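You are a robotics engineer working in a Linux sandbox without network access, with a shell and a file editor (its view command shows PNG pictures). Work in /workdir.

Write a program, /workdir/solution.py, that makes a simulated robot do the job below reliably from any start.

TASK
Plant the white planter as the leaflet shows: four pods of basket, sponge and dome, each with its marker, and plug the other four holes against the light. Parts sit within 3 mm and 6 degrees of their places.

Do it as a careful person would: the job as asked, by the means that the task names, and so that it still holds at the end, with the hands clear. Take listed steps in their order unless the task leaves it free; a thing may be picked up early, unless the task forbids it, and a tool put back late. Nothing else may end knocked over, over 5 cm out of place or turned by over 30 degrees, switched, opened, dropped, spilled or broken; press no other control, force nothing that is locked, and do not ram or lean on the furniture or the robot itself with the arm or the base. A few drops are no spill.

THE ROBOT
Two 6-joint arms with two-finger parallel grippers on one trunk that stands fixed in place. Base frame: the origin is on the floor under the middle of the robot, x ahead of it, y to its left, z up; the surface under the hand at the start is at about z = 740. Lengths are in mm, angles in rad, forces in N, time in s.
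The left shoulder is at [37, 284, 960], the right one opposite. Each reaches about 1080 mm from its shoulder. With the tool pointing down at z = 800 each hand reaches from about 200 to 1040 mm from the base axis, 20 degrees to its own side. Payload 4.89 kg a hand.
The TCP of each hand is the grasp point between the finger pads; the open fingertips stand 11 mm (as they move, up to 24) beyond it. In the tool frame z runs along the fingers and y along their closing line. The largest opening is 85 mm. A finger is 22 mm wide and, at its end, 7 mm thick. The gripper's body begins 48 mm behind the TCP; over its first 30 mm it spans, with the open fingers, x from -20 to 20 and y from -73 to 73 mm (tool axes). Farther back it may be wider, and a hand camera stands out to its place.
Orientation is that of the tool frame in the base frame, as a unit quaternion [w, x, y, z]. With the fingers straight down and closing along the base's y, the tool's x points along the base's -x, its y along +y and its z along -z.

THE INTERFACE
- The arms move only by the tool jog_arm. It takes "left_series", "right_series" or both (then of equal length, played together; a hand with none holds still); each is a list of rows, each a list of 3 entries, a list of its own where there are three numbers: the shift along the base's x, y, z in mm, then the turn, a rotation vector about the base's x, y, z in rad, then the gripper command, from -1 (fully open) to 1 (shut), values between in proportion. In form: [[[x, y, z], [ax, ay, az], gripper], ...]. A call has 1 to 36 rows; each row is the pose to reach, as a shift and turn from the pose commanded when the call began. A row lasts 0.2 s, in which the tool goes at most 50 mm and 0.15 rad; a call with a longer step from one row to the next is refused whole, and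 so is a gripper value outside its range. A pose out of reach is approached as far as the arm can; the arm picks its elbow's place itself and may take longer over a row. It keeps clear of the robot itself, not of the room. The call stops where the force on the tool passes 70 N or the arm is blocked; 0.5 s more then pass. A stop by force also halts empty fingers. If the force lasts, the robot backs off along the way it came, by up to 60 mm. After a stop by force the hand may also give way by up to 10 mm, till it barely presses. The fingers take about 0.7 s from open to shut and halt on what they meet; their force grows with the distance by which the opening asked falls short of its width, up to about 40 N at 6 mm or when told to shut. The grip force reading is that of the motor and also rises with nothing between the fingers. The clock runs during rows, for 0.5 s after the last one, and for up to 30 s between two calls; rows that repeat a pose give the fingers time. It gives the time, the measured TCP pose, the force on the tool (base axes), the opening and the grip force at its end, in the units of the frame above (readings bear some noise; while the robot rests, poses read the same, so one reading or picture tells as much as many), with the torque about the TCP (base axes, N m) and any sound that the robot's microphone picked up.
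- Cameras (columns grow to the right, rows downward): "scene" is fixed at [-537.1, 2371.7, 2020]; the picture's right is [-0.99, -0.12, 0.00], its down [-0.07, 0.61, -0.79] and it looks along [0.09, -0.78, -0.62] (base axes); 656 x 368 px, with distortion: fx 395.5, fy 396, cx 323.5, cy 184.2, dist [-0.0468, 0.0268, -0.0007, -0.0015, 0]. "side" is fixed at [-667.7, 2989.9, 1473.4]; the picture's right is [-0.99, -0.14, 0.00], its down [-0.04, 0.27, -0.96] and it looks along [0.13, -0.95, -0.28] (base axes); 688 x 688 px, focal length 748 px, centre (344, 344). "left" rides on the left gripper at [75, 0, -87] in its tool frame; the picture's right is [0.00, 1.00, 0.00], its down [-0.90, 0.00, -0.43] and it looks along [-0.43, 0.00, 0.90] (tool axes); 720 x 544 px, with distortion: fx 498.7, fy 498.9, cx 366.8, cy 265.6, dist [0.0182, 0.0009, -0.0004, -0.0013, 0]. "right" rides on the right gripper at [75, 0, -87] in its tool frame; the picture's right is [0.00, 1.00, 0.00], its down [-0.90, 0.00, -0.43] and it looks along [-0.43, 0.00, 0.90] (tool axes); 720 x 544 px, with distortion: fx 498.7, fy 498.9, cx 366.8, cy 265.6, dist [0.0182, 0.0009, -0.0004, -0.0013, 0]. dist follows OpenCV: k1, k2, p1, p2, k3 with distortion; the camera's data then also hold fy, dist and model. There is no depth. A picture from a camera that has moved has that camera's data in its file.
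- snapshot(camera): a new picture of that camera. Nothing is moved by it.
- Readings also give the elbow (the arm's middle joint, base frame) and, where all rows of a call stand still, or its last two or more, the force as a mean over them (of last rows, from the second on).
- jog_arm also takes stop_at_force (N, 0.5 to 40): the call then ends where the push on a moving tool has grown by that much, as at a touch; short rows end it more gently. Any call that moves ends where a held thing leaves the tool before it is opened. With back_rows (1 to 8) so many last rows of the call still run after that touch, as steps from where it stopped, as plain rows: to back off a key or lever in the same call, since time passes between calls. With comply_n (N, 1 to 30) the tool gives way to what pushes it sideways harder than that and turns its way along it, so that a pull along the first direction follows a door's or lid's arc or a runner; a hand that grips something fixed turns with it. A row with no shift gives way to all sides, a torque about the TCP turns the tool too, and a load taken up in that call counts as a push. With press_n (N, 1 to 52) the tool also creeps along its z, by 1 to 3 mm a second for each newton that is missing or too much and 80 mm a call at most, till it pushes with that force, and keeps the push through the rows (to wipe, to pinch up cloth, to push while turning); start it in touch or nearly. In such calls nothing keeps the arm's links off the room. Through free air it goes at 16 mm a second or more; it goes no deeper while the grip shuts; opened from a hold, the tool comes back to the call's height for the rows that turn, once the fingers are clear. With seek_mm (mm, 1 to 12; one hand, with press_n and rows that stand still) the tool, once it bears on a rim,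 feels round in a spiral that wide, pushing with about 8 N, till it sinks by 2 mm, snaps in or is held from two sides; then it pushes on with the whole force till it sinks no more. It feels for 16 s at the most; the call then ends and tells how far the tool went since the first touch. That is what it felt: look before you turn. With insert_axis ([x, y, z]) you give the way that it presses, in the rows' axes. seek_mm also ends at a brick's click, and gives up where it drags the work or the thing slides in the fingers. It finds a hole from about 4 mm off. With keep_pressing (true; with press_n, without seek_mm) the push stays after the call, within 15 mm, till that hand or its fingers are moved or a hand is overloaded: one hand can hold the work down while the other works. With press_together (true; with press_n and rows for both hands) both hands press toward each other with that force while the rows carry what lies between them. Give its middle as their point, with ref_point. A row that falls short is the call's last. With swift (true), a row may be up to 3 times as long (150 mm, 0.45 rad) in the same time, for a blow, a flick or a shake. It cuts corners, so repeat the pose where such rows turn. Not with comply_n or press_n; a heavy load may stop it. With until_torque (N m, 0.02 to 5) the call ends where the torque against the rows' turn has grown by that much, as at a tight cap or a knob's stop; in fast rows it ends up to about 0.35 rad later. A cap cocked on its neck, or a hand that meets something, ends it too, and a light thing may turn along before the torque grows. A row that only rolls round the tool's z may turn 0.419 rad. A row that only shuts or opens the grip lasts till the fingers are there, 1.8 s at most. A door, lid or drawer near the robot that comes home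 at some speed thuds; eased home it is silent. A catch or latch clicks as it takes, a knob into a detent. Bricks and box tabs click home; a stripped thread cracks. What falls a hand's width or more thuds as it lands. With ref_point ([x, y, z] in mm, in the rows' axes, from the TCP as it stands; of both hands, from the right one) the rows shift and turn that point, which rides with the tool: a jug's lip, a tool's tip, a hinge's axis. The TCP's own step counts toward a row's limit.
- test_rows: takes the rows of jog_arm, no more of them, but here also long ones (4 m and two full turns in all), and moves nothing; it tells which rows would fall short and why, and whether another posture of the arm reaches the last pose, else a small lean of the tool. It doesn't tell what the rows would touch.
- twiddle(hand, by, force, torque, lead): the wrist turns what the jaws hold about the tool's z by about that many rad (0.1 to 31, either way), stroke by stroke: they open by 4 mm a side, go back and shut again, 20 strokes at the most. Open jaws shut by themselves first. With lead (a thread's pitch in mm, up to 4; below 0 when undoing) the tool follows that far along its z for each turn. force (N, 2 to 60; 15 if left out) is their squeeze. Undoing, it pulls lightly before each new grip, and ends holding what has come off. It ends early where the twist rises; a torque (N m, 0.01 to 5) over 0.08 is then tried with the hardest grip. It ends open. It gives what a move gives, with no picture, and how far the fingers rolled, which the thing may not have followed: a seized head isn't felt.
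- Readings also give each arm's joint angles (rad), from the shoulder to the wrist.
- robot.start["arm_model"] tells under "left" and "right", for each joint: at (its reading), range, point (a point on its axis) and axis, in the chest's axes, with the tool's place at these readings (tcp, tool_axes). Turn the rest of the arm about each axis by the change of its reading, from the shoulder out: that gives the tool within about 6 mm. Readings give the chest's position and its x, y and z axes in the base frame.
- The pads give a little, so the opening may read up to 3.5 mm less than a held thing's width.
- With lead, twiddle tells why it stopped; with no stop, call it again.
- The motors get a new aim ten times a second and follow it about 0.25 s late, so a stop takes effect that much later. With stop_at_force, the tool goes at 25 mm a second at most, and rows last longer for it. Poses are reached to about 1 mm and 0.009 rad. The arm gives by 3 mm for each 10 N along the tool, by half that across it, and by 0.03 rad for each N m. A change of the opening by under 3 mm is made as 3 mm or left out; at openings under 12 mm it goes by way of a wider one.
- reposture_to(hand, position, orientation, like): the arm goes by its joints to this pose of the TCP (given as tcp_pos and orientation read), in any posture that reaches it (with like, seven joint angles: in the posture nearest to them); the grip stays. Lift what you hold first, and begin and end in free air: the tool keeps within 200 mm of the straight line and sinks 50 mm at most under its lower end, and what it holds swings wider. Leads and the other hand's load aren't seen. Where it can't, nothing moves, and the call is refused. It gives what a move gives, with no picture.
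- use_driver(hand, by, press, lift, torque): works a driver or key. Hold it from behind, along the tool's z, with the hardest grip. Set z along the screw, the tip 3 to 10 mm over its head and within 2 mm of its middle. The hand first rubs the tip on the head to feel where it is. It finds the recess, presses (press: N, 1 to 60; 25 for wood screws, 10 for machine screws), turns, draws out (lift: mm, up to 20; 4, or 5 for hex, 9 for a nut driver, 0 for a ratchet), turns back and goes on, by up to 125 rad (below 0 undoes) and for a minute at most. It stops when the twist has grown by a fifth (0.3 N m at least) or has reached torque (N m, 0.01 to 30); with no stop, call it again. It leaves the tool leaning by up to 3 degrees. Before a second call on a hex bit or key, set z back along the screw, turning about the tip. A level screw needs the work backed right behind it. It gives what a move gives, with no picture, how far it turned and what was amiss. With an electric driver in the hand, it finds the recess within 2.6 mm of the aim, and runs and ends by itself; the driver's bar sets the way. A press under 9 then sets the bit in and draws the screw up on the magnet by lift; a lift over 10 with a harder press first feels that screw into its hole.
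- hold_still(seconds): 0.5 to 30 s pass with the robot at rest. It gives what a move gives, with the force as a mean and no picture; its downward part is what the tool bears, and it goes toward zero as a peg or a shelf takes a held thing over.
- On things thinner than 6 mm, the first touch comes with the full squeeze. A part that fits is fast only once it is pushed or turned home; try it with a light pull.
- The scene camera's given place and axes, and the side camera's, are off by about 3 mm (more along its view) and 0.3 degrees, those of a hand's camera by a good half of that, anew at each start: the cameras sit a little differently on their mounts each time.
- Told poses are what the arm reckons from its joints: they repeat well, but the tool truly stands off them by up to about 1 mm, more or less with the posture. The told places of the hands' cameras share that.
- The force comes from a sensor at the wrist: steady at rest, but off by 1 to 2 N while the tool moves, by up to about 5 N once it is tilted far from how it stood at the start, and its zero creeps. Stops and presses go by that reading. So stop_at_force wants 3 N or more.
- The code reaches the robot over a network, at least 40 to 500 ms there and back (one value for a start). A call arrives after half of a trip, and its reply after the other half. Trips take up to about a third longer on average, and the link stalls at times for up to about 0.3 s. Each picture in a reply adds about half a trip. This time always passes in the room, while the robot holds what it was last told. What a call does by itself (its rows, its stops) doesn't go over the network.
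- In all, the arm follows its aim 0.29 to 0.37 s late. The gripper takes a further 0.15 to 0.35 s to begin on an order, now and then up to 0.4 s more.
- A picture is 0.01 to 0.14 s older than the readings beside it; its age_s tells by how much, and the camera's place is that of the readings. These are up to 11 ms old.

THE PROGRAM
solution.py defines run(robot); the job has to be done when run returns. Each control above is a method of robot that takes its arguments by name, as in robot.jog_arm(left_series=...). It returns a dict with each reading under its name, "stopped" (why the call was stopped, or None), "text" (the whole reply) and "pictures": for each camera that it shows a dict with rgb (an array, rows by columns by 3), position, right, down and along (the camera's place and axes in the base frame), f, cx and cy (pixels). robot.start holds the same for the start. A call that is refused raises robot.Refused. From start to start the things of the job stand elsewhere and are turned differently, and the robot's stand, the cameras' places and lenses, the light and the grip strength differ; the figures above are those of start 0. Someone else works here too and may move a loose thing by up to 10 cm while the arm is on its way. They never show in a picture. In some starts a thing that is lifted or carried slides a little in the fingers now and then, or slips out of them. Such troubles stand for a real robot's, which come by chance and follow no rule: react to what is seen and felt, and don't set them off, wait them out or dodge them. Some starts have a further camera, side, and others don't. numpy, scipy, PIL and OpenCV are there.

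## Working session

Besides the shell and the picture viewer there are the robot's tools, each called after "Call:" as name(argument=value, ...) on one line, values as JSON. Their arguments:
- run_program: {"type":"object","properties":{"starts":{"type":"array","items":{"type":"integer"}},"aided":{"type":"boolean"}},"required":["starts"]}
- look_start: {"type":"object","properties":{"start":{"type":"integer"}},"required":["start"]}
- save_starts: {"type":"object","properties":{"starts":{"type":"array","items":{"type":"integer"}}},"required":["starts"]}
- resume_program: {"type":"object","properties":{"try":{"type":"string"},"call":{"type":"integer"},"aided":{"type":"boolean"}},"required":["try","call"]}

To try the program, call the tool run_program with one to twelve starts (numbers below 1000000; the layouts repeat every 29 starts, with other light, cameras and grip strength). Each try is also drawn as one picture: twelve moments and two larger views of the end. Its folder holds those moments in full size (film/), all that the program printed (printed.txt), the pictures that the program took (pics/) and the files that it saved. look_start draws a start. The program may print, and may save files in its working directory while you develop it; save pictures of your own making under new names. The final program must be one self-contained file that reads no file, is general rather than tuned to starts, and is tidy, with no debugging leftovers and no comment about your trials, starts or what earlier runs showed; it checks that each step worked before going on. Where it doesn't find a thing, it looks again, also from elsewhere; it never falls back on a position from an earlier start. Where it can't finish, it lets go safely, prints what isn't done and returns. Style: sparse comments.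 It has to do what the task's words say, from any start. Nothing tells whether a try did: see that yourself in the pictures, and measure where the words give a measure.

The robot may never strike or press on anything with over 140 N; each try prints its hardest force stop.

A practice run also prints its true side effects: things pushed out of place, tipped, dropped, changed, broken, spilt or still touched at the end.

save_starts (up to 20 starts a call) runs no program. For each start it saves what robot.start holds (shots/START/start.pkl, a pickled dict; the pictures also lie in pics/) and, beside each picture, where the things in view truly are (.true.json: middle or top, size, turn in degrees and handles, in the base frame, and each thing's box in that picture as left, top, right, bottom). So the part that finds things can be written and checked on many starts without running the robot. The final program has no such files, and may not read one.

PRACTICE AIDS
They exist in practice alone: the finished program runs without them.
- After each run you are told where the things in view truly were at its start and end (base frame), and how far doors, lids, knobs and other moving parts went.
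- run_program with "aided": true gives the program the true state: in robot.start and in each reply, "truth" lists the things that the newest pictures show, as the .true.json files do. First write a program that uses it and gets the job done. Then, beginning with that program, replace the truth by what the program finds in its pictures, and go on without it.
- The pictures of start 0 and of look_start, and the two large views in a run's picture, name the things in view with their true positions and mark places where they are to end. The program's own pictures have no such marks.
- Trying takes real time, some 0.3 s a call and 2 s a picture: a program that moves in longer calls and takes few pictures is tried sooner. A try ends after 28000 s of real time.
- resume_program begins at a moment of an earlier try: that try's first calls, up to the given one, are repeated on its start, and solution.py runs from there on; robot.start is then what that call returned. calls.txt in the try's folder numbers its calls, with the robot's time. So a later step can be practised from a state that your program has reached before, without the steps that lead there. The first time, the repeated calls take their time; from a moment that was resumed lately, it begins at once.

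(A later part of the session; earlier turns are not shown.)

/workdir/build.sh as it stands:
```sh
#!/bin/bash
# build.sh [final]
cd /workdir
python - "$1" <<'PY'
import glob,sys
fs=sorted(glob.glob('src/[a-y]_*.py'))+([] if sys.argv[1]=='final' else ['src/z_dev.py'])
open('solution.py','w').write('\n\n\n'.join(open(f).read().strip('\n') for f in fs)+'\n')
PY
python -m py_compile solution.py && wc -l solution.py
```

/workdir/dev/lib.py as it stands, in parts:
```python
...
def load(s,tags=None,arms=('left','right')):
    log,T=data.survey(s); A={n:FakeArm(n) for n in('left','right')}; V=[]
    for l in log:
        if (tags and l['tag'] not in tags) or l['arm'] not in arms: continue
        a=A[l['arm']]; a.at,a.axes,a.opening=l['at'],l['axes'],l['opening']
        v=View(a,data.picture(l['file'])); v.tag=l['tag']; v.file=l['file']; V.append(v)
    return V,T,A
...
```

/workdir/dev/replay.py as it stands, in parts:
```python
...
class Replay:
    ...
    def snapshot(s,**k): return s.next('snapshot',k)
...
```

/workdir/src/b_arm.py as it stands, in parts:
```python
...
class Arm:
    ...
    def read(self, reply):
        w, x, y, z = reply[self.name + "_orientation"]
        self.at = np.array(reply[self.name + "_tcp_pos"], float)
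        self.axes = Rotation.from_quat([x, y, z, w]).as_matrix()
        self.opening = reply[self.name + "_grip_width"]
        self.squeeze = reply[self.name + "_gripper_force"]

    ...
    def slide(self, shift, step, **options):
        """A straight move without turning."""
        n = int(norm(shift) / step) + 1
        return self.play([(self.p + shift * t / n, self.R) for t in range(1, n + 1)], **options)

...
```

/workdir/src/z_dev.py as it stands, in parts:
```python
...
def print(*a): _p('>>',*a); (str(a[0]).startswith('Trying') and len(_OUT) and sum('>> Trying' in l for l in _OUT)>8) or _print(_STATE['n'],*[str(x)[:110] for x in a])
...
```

View /workdir/pics/m.png

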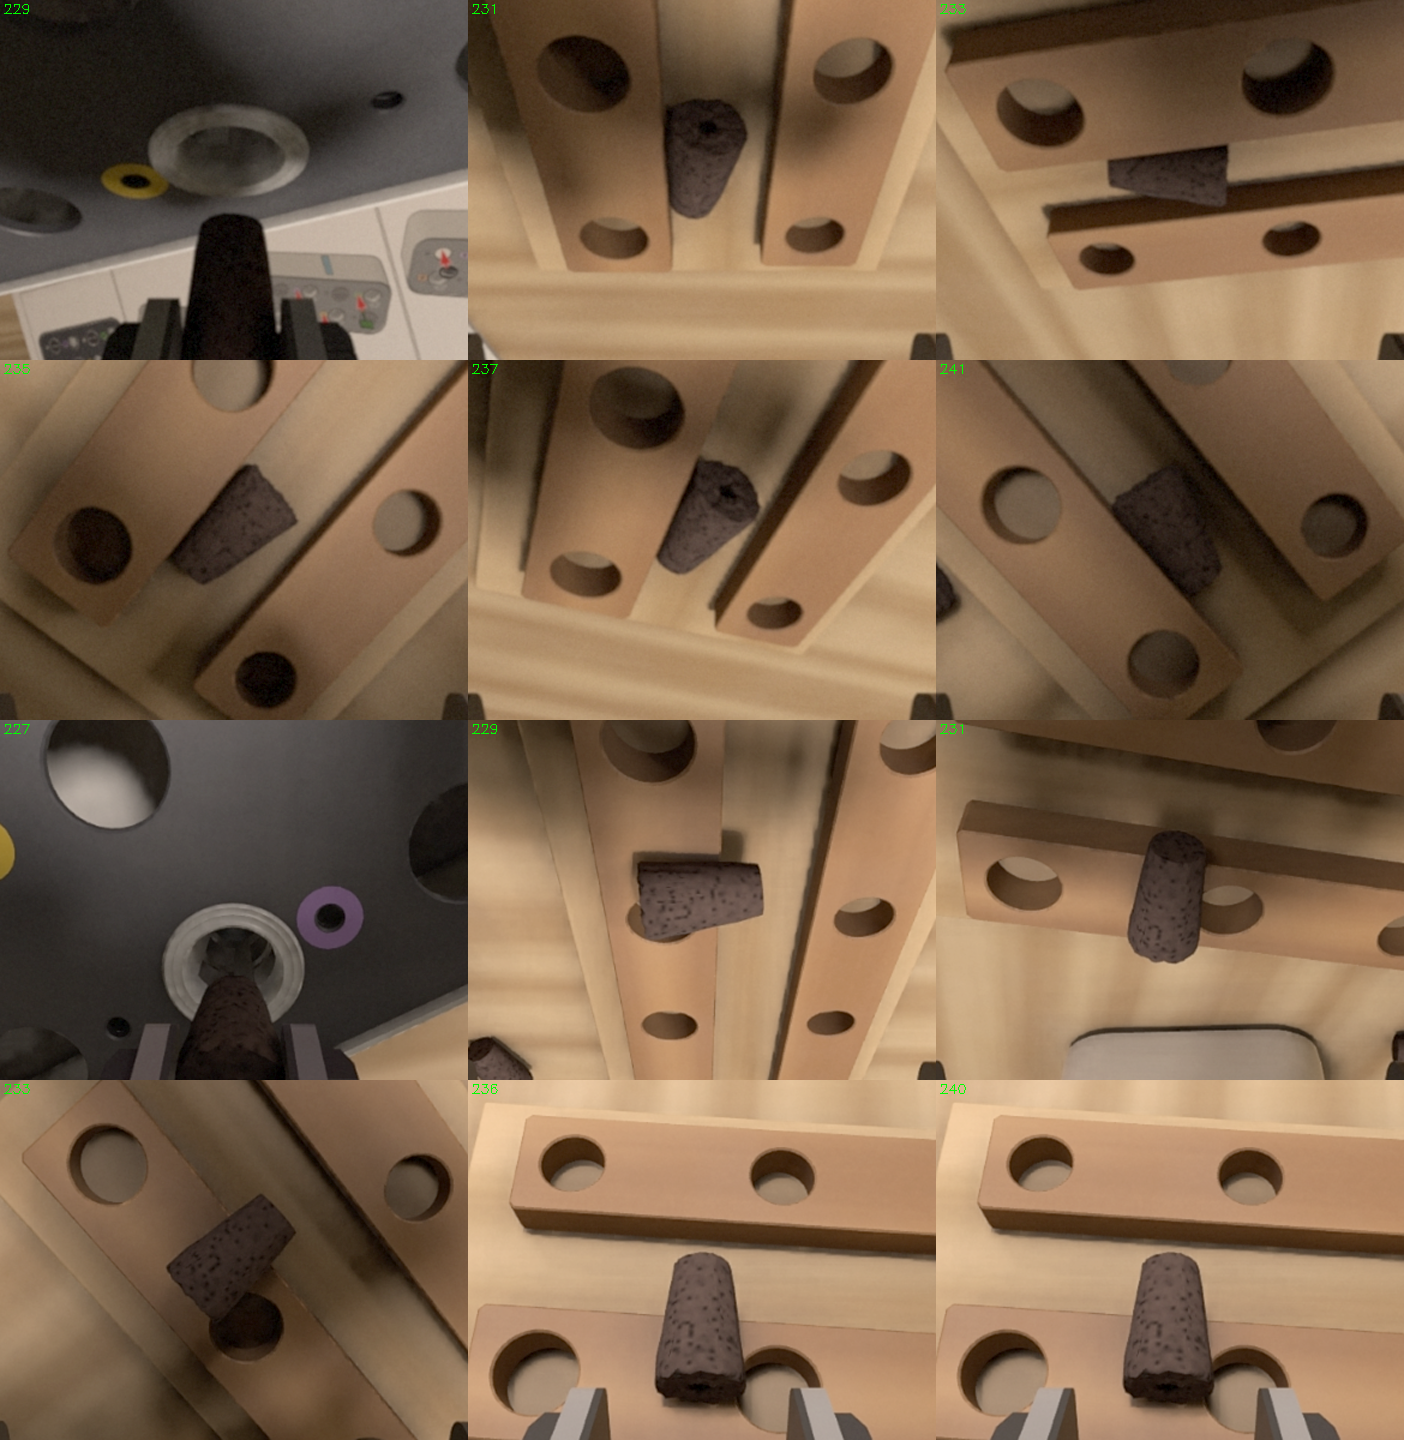

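```bash
cd /workdir; cat dev/y.sh dev/x.sh; sed -n '235,238p' runs/043_start206/calls.txt; python - <<'E'
import pickle
L=pickle.load(open('/workdir/runs/043_start206/log.pkl','rb'))
for i in (235,237,238,294,295): o=L[i][2]; print(i,o['left_joint angles'],o['left_torque'],o['left_force'],o['left_elbow'],o['left_orientation'])
E
cat > dev/e_hit.py <<'E'
def run(robot):
    a=Arm.__new__(Arm); a.robot=robot; a.name='left'; a.sign=1; a.read(robot.start); a.p,a.R,a.asked=a.at,a.axes,38.5
    for i in range(7):
        s=a.slide(3*a.R[:,2],3,stop_at_force=8); o=robot.hold_still(seconds=0.5)
        print(i,a.at,o['left_force'],o['left_torque'],(s or '')[:60])
        if s: break
    for c in ('scene','side','right','left'):
        try: robot.snapshot(camera=c)
        except robot.Refused: pass
E
dev/y.sh dev/e_hit.py
```

```text
#!/bin/bash
# y.sh exp.py : solution.py = src (no dev hooks) + experiment
cd /workdir; ./build.sh final >/dev/null; echo >> solution.py; cat $1 >> solution.py; python -m py_compile solution.py
#!/bin/bash
# x.sh exp.py : solution.py = src (with dev hooks) + experiment
cd /workdir; ./build.sh >/dev/null; echo >> solution.py; cat $1 >> solution.py; python -m py_compile solution.py
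235 588.4 s jog_arm
236 588.7 s snapshot
237 590.7 s jog_arm
238 592.1 s jog_arm
235 [0.372, 0.759, 0.0, 1.456, 1.812, 2.278, -0.981] [0.2, 0.23, 0.17] [2.1, -1.5, -0.7] [330.0, 306.9, 1268.0] [-0.28, 0.63, 0.673, 0.268]
237 [0.354, 0.764, 0.0, 1.482, 1.855, 2.272, -1.004] [-0.07, 0.22, 0.26] [2.3, -8.5, 3.8] [333.8, 310.9, 1266.9] [-0.281, 0.631, 0.674, 0.262]
238 [0.354, 0.766, 0.0, 1.48, 1.854, 2.274, -1.005] [0.15, 0.18, 0.13] [1.8, -2.5, 0.7] [334.1, 310.9, 1266.0] [-0.282, 0.631, 0.674, 0.261]
294 [0.337, 0.737, 0.0, 1.531, 1.946, 2.231, -1.072] [0.19, 0.1, 0.04] [0.8, -1.5, -0.5] [327.1, 319.2, 1275.0] [-0.256, 0.645, 0.678, 0.244]
295 [0.333, 0.738, 0.0, 1.539, 1.963, 2.231, -1.079] [0.01, 0.05, -0.06] [0.0, -0.6, 0.9] [328.1, 319.9, 1275.1] [-0.254, 0.645, 0.678, 0.244]
```

Call:
resume_program(try="043_start206", call=235)

```text
start 206: the program ran to its end; ended at 611 s after 18 calls; force stops 0; side effects: pl tank is still touched; picture: runs/044_start206/film.png
truly, at the start (base frame, mm): white planter middle [717.0, -12.0, 787.0], turned 103.0 degrees; pod basket middle [517.0, 259.0, 752.0], turned 70.0 degrees; sown peat sponge middle [582.0, 286.0, 768.0], turned -5.0 degrees; pod dome middle [568.0, -119.0, 757.0], turned -170.0 degrees; hole plug middle [544.0, -309.0, 751.0], turned -63.0 degrees; basil marker middle [601.0, -384.0, 794.0], turned -90.0 degrees; pod basket middle [673.0, 251.0, 773.0], turned -90.0 degrees; sown peat sponge middle [646.0, 356.0, 768.0], turned -56.0 degrees; pod dome middle [644.0, -249.0, 765.0], turned -64.0 degrees; hole plug middle [673.0, -317.0, 759.0], turned -65.0 degrees; dill marker middle [673.0, -384.0, 794.0], turned -90.0 degrees; pod basket middle [745.0, 251.0, 773.0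], turned -90.0 degrees; sown peat sponge middle [745.0, 326.0, 768.0], turned -90.0 degrees; pod dome middle [745.0, -244.0, 765.0], turned -90.0 degrees; hole plug middle [745.0, -317.0, 759.0], turned -40.0 degrees; thyme marker middle [745.0, -384.0, 794.0], turned -90.0 degrees
truly, at the end (base frame, mm): white planter middle [716.0, -12.0, 787.0], turned 103.0 degrees; pod basket middle [694.0, -64.0, 810.0], turned -155.0 degrees; pod dome middle [568.0, -119.0, 757.0], turned -170.0 degrees; hole plug middle [544.0, -309.0, 751.0], turned -63.0 degrees; basil marker middle [601.0, -384.0, 794.0], turned -90.0 degrees; sown peat sponge middle [649.0, 266.0, 775.0], turned -14.0 degrees; pod dome middle [644.0, -249.0, 765.0], turned -64.0 degrees; hole plug middle [673.0, -317.0, 759.0], turned -65.0 degrees; dill marker middle [673.0, -384.0, 794.0], turned -90.0 degrees; pod dome middle [745.0, -244.0, 765.0], turned -90.0 degrees; hole plug middle [745.0, -317.0, 759.0], turned -40.0 degrees; thyme marker middle [745.0, -384.0, 794.0], turned -90.0 degrees; sown peat sponge middle [813.0, 150.0, 750.0], turned 123.0 degrees; pod dome middle [817.0, -244.0, 765.0], turned -90.0 degrees; hole plug middle [817.0, -317.0, 759.0], turned -15.0 degrees; mint marker middle [817.0, -384.0, 794.0], turned -90.0 degrees
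0 [651.3 216.  822.4] [1.8, -1.5, -1.1] [0.24, 0.21, 0.16] 
1 [651.1 217.7 820. ] [1.4, -2.0, -0.3] [0.22, 0.14, 0.11] 
2 [650.9 220.  818. ] [1.1, -2.2, -0.8] [0.28, 0.13, 0.08] 
3 [651.2 222.7 815.3] [1.5, -2.2, -0.7] [0.3, 0.17, 0.11] 
4 [650.9 224.5 813.5] [1.5, -3.2, -0.2] [0.25, 0.15, 0.13] 
5 [650.8 224.3 812.7] [1.4, -7.1, 2.2] [0.1, 0.17, 0.16] 
6 [651.  224.7 812.5] [2.2, -10.7, 5.3] [-0.11, 0.26, 0.25]
```

```bash
cd /workdir; ls runs/044_start206/pics runs/044_start206/film | tr '\n' ' '; python - <<'E'
import cv2,glob,numpy as np
d='/workdir/runs/044_start206'
im=[cv2.imread(f) for f in sorted(glob.glob(d+'/pics/*.png')) if not f.split('/')[-1].startswith('000') and 'left' not in f]
im.append(cv2.imread(sorted(glob.glob(d+'/film/*.png'))[-1])); print([a.shape for a in im])
im=[cv2.resize(a,(int(a.shape[1]*480/a.shape[0]),480)) for a in im]
a=np.hstack(im[:2]); b=np.hstack(im[2:]); w=max(a.shape[1],b.shape[1])
cv2.imwrite('/workdir/pics/m.png',np.vstack([np.pad(x,((0,0),(0,w-x.shape[1]),(0,0))) for x in (a,b)]))
E
```

```text
runs/044_start206/film: 00_0s.png 01_33s.png 02_72s.png 03_104s.png 04_137s.png 05_174s.png 06_219s.png 07_275s.png 08_345s.png 09_435s.png 10_540s.png 11_611s.png  runs/044_start206/pics: 293_scene.json 293_scene.png 294_side.json 294_side.png 295_right.json 295_right.png 296_left.json 296_left.png [(368, 656, 3), (688, 688, 3), (544, 720, 3), (400, 640, 3)]
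```

View /workdir/pics/m.png

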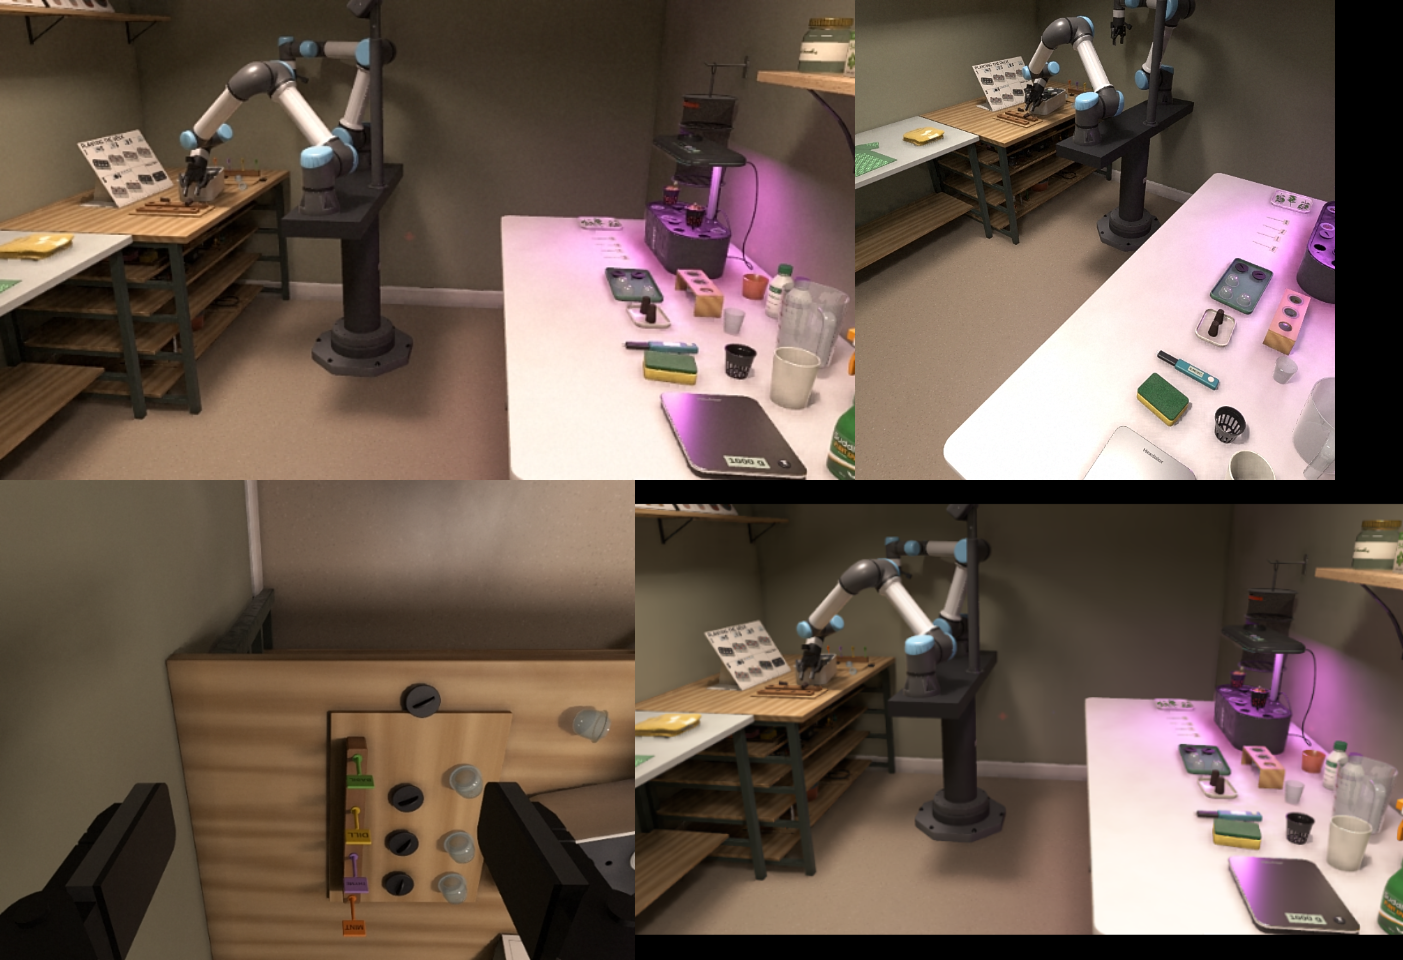

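```bash
cd /workdir; ls; wc -l src/*; cat build.sh; cat src/g_plan.py
```

```text
__pycache__
build.sh
dev
pics
runs
shots
solution.py
src
src_bak5
src_bak6
start0
tab.py
    68 src/a_base.py
   172 src/b_arm.py
   130 src/c_view.py
   186 src/d_fixtures.py
   361 src/e_parts.py
   337 src/f_room.py
   251 src/g_plan.py
   448 src/h_job.py
    90 src/z_dev.py
  2043 total
#!/bin/bash
# build.sh [final]
cd /workdir
python - "$1" <<'PY'
import glob,sys
fs=sorted(glob.glob('src/[a-y]_*.py'))+([] if sys.argv[1]=='final' else ['src/z_dev.py'])
open('solution.py','w').write('\n\n\n'.join(open(f).read().strip('\n') for f in fs)+'\n')
PY
python -m py_compile solution.py && wc -l solution.py
# ---------------------------------------------------------------- ways, viewpoints and grasps

JOINT_RADII = [66, 66, 72, 60, 78]
MAX_TOOL_TILT = 63.0


def hand_spheres(opening):
    """The gripper and its camera as spheres (x, y, z, radius) in the tool's frame."""
    inner, tip, link = opening / 2, finger_reach(opening), min(73, opening / 2 + 45)
    widths = (-11, -5.5, 0, 5.5, 11)
    half = [(x, y, tip - back, 0) for x in widths for y in (inner, inner + 7) for back in (0, 7, 16, 26, 36)]
    half += [(x, inner + 14.5, tip - back, 0) for x in widths for back in (7, 18, 30)]
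    half += [(0, inner + 13, tip - 44, 15), (0, inner + 20, tip - 58, 19), (0, link - 19, -58, 24), (0, 22, -68, 24)]
    middle = [(0, 0, -104, 44), (0, 0, -140, 44), (0, 0, -180, 50), (52, 0, -97, 34), (76, 0, -95, 34)]
    return np.vstack([half, np.multiply(half, [1, -1, 1, 1]), middle])


def clearance(room, arm, poses, opening, parts, held=None):
    """For each pose, the least distance of the arm, and of what it holds, from everything else."""
    hand = hand_spheres(opening)
    if held is not None:
        hand = np.vstack([hand, np.pad(held.points()[::2], ((0, 0), (0, 1)))])
    points = np.array([np.vstack([p + hand[:, :3] @ R.T, arm.posture(p, R).joints]) for p, R in poses])
    off = points - arm.rest * [1, -1, 1]
    other_arm = corner_distance(np.hypot(off[..., 0], off[..., 1]) - 95, -25 - off[..., 2])
    return (np.minimum(room.distance(points, parts), other_arm) - np.r_[hand[:, 3], JOINT_RADII]).min(axis=1)


def route(room, arm, p, R):
    """Poses that lead there, straight or over the top of things; None if there is no such way."""
    parts, start, goal = room.parts(), (arm.p, arm.R), (p, R)
    step = 45 if arm.held is None else 32

    def gaps(poses):
        return clearance(room, arm, poses, arm.opening, parts, arm.held)

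    def fine(a, b, need):
        poses = arm.way(*a, *b, step=18)
        places = np.array([q for q, _ in poses])
        return all(arm.reaches(*pose) for pose in poses[1:]) and (gaps(poses) >= need(places)).all()

    def tapered(places):
        return np.minimum(24, np.minimum(first + 0.2 * np.linalg.norm(places - arm.p, axis=1),
                                         last + 0.2 * np.linalg.norm(places - p, axis=1)) - 2)

    first, last = gaps([start, goal])
    if fine(start, goal, tapered):
        return arm.way(*start, *goal, step)
    for back, height in itertools.product((0, 70, 150), (830, 870, 910, 950, 1000, 1060, 1130)):
        up, over = (((q - back * unit((q - arm.base) * [1, 1, 0])) * [1, 1, 0] + max(q[2], height) * Z, axes)
                    for q, axes in (start, goal))
        if (min(gaps([up, over])) >= 22 and fine(start, up, lambda q: min(first, 10) - 3)
                and fine(over, goal, lambda q: min(last, 10) - 3) and fine(up, over, lambda q: 20)):
            legs = [arm.way(*a, *b, size) for a, b, size in ((start, up, 30), (up, over, step), (over, goal, 28))
                    if norm(a[0] - b[0]) + 100 * norm(a[1] - b[1]) > 0.5]
            return [pose for leg in legs for pose in leg + leg[-1:]][:-1]
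    return None


def sight_gap(room, eye, target, parts):
    """How far the line of sight through the target, down to the table, keeps from what would hide or back it."""
    level = DECK if target[2] > DECK - 30 and room.level(target) == DECK else TABLE
    end = eye + (target - eye) * (eye[2] - level) / max(eye[2] - target[2], 1)
    line = np.linspace(eye, end, 40)
    gap = np.minimum(room.leaflet_distance(line), parts_distance(line, parts, 70)).min()
    if level == TABLE:
        gap = min(gap, room.planter_distance(line).min(), room.edge_distance(end))
    return gap


def viewpoints(room, arm, target, tilt, distance, azimuth=None, earlier=(), parts=None):
    """Tool poses for a look at the target, the best first: as near the wishes as may be, unlike earlier views."""
    now, options = arm.posture(arm.p, arm.R).twist, []
    for turned, lean, scale in itertools.product(range(0, 360, 20), (1, 0.7, 0.4, 0), (1, 1.3, 1.7)):
        toward = leaning(turned, tilt * lean)
        p, R = arm.viewpoint(target, toward, distance * scale, turned - 180, above=7)
        if arm.reaches(p, R):
            twist = arm.posture(p, R).twist
            cost = 3 * (1 - lean) + 2.5 * (scale - 1) + abs(twist - now) / 200 + (twist / 130) ** 2
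            cost += sum(max(0, 1.3 * tilt - angle(toward, view.at - target)) / (0.3 * tilt) for view in earlier)
            if azimuth is not None:
                cost += angle(heading(turned), heading(azimuth)) / 15
            if parts is not None:
                cost += np.clip(28 - sight_gap(room, target + toward * distance * scale, target, parts), 0, 45) / 9
            options.append((cost, p, R))
    for _, p, R in sorted(options, key=lambda option: option[0]):
        if clearance(room, arm, [(p, R)], arm.opening, room.parts())[0] > 26:
            yield p, R


# piece: the one that is gripped; height: where on the axis; depth: how far the fingertips should reach past that;
# ask: the opening to close to; flat: whether it is taken by its faces; fits: whether it can be set in its place so.
# The thin dome cracks in a firm grip, so the fingers are set a little under its width and pushed down over it.
Grip = namedtuple("Grip", "piece height width depth ask flat fits")
GRIPS = {"basket": [Grip(1, 22.75, 41.5, 9, 36, False, True), Grip(1, 22.8, 41.5, 0.5, 36, False, True),
                    Grip(0, -14, 23, 8, 19, False, False)],
         "sponge": [Grip(0, 14, 23.5, 9, 20, False, True), Grip(0, -10, 19, 8, 15.5, False, False)],
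         "dome": [Grip(2, 1.5, 32.4, 7, None, False, True), Grip(1, -9, 38.5, 7, 40.5, False, False)],
         "plug": [Grip(2, 6, 3, 4.9, 0, True, True), Grip(1, -2.5, 39.5, 6, 35, False, False),
                  Grip(0, -7.5, 27, 2.8, 23, False, False)],
         "marker": [Grip(3, 34, 3, 9, 0, True, True), Grip(2, 8, 5, 4, 0, False, True)]}
MAX_DROP = {"basket": 17, "sponge": 30, "dome": 2, "plug": 2, "marker": 16}
Plan = namedtuple("Plan", "cost grip p R opening site")
Placing = namedtuple("Placing", "cost site p R")


def family(kind):
    return kind.name.split()[-1]


@functools.cache
def grasps(name):
    """The tool poses, in the part's frame, at which the pads meet nothing but the gripped piece."""
    pieces, found = pieces_of(KINDS[name], -99), []
    for grip in GRIPS[family(KINDS[name])]:
        rest = np.vstack([np.zeros((0, 3))] + [piece for i, piece in enumerate(pieces) if i != grip.piece])
        tip = finger_reach(grip.width)
        for azimuth, lean in itertools.product((0, 180) if grip.flat else range(0, 360, 15), range(-180, 180, 10)):
            R = tool_axes(-leaning(azimuth, lean), heading(azimuth + 90))
            for aside, share in itertools.product((0, -5, 5, -8, 8), (1, 0.7, 0.45)):
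                p = grip.height * Z - R @ [aside, 0, tip - share * grip.depth]
                x, y, z = ((rest - p) @ R).T
                if not ((abs(y) > grip.width / 2 - 0.5) & (abs(x) < 13) & (z < tip + 2) | (z < -44)).any():
                    cost = 2 * (1 - share) + (aside / 7) ** 2 + (not grip.fits) + 2 * (grip.width == 5)
                    cost += 14 * (grip.depth < 1)
                    found.append((cost, grip, lean, p, R))
    return found


def in_hand(part, p, R):
    """The part in the frame of a tool at this pose."""
    return Part(part.kind, (part.p - p) @ R, R.T @ part.R)


def release_opening(grip):
    return max(grip.width + 9, 16)


def plan_placing(room, arm, held, grip, sites, parts):
    """The best tool pose for letting the held part go in one of the sites, or None."""
    kind, options = held.kind, []
    hand = hand_spheres(release_opening(grip))
    lowest = ((hand[:, :3] - held.p) @ held.axis - hand[:, 3]).min()
    least = max(0, RIM + 1 - (kind.seat + lowest))
    drops = np.arange(least, MAX_DROP[family(kind)] + 0.1, 5 if kind.hue and not grip.flat else 99)
    if angle(held.axis, -Z) > MAX_TOOL_TILT:
        return None
    for site, yaw, drop in itertools.product(sites, (0, 180) if grip.flat else range(0, 360, 15), drops):
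        seated = room.seated(kind, site)
        R = turn(Z, yaw) @ seated.R @ held.R.T
        p = seated.p + drop * Z - R @ held.p
        if arm.reaches(p, R) and arm.reaches(p + 70 * Z, R):
            cost = drop / (8 if kind.hue else 25) + (arm.posture(p, R).twist / 110) ** 2
            cost += 3 * (bool(kind.hue) and grip.flat and yaw == 180) + (R[:, 2] @ unit(arm.base - p) + 0.5) * 0.6
            options.append(Placing(cost, site, p, R))
    for option in sorted(options, key=lambda option: option.cost):
        p, R = option.p, option.R
        gaps = clearance(room, arm, [(p, R), (p + 30 * Z, R), (p - 45 * R[:, 2], R)], release_opening(grip), parts)
        if gaps[0] > 0.5 and min(gaps[1:]) > 9:
            return option
    return None


def plan_grasp(room, arm, part, sites, tries):
    """The best way to take the part so that it can be set in a site or, failing that, laid down better."""
    parts, placings, best, options = room.parts(but=part), {}, None, []
    whim = np.random.default_rng(tries).normal(size=3) * min(tries, 3) / 2
    if not part.kind.plate and part.tilt > 1:
        part = part.moved(part.p, pointing(part.axis, Z))
    for cost, grip, lean, p, R in grasps(part.kind.name):
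        p, R = part.p + part.R @ p, part.R @ R
        tilt = np.degrees(np.arccos(np.clip(-R[2, 2], -1, 1)))
        if tilt < (23 if grip.ask is None else MAX_TOOL_TILT - 8):
            direct = grip.fits and abs(lean) < MAX_TOOL_TILT
            cost += (tilt / (20 if grip.ask is None else 45)) ** 2 + 3 * R[2, 1] ** 2
            cost += (lean / 45) ** 2 if direct else 9 + abs(lean) / 30 + 4 * (part.kind is PLUG and abs(lean) > 130)
            options.append((cost + 0.25 * (1 + R[0, 0]) + whim @ (R[:, 0] + R[:, 2]), grip, lean, p, R, direct))
    for cost, grip, lean, p, R, direct in sorted(options, key=lambda option: option[0]):
        if best and cost > best.cost - 0.2:
            break
        back = p - 40 * R[:, 2]
        if not (arm.reaches(p, R) and arm.reaches(back, R) and arm.reaches(p + 55 * Z, R)):
            continue
        cost += 0.3 * (arm.posture(p, R).twist / 110) ** 2
        site = None
        if direct:
            held = in_hand(part, p, R)
            key = (grip.height, lean, round(held.p[0]), round(held.p[2]), grip.flat and held.R[0, 0] > 0)
            if key not in placings:
                placings[key] = plan_placing(room, arm, held, grip, sites, parts)
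            cost, site = (cost + placings[key].cost, placings[key].site) if placings[key] else (cost + 9, None)
        openings = [(0, max(grip.width + 15, 24)), (0.8, max(grip.width + 9, 14))]
        for extra, opening in [(0, grip.width)] if grip.ask is None else openings:
            if best and cost + extra > best.cost:
                break
            lower = finger_reach(grip.width) - finger_reach(opening)
            gaps = clearance(room, arm, [(p + (lower - d) * R[:, 2], R) for d in (0, 8, 20, 40)], opening, parts)
            total = cost + extra + max(0, 5 - gaps.min()) ** 2 / 5
            if gaps.min() > 0.2 and gaps[-1] > 5 and (best is None or total < best.cost):
                touch = 1.5 * (grip.depth <= 4 and gaps[0] < 2)
                best = Plan(total, grip, p - touch * Z, R, opening, site)
    return best


def inspection_poses(room, arm, then, R):
    """Tool places, the best first, at which the camera sees the held part against bare wood."""
    parts, options = room.parts(), []
    for dx, dy, z in itertools.product(range(-160, 161, 40), range(-160, 161, 40), (TABLE + 105, TABLE + 165)):
        p = np.array([arm.p[0] + dx, arm.p[1] + dy, z - (R @ arm.held.p)[2]])
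        part = arm.carried(p, R)
        if arm.reaches(p, R) and room.level(part.p) < DECK:
            gap = sight_gap(room, p + R @ CAMERA_AT, part.p, parts)
            cost = (norm(p - arm.p) + norm(then - p)) / 150 + max(0, 55 - gap) / 14
            options.append((cost + max(0, 150 - room.edge_distance(part.p)) / 100, p))
    for _, p in sorted(options, key=lambda option: option[0]):
        if clearance(room, arm, [(p, R)], arm.opening, parts, arm.held)[0] > 24:
            yield p, R


def resting_poses(room, arm, attempt):
    """Tool poses, the best first, for laying the held part in the open, upright or so that it is easier to take."""
    parts, kind = room.parts(), arm.held.kind
    near, wall, _ = room.table.min(axis=0)
    spots = grid(np.arange(near + 70, room.planter[0] + 130, 25), arm.sign * np.arange(0, 520, 25), 0)
    spots = spots[spots[:, 1] > wall + 190]
    spots[:, 2] = room.level(spots)
    space = np.minimum(parts_distance(spots + 15 * Z, parts, 110), room.leaflet_distance(spots + 60 * Z) / 1.5)
    space = np.minimum(space, room.planter_distance(spots + 60 * Z) / 1.5)
    spot_costs = np.where((room.level(spots, 32) == room.level(spots, -32)) & (space > 40) & (spots[:, 2] <= BOARD),
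                          np.linalg.norm(spots - arm.p, axis=1) / 300 + (110 - np.minimum(space, 110)) / 30, np.inf)
    options = []
    for pitch, yaw in itertools.product(np.arange(-60, 61, 4), range(-120, 121, 30)):
        R = turn(Z, yaw) @ turn(Y, pitch) @ upright_tool()
        part = arm.carried(np.zeros(3), R)
        if part.tilt < 3 and not kind.hue:
            cost = 0
        else:
            cost = 3 + {DOME.name: part.tilt / 20, PLUG.name: part.tilt / 7}.get(kind.name, abs(part.tilt - 82) / 8)
            cost += angle(part.axis * [1, 1, 0], heading(arm.sign * (95, 50, -70)[attempt % 3])) / 35
        hand = hand_spheres(arm.opening)
        lowest = min(part.points()[:, 2].min() - 0.8, (hand[:, :3] @ R[2] - hand[:, 3]).min() - 2.5)
        if part.points()[:, 2].min() - lowest < 12:
            cost += (part.points()[:, 2].min() - lowest) / 5 + (yaw / 150) ** 2
            options += [(cost + spot_costs[i], spots[i] - [part.p[0], part.p[1], lowest], R)
                        for i in np.argsort(spot_costs)[:40]]
    for cost, p, R in sorted(options, key=lambda option: option[0]):
        if np.isfinite(cost) and arm.reaches(p, R) and arm.reaches(p + 50 * Z, R):
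            poses = [(p + shift, R) for shift in (0, 20 * Z, -25 * R[:, 2], -45 * R[:, 2])]
            gaps = clearance(room, arm, poses, arm.opening + 14, parts)
            if gaps[0] > 1 and min(gaps[1:]) > 12:
                yield p, R
```

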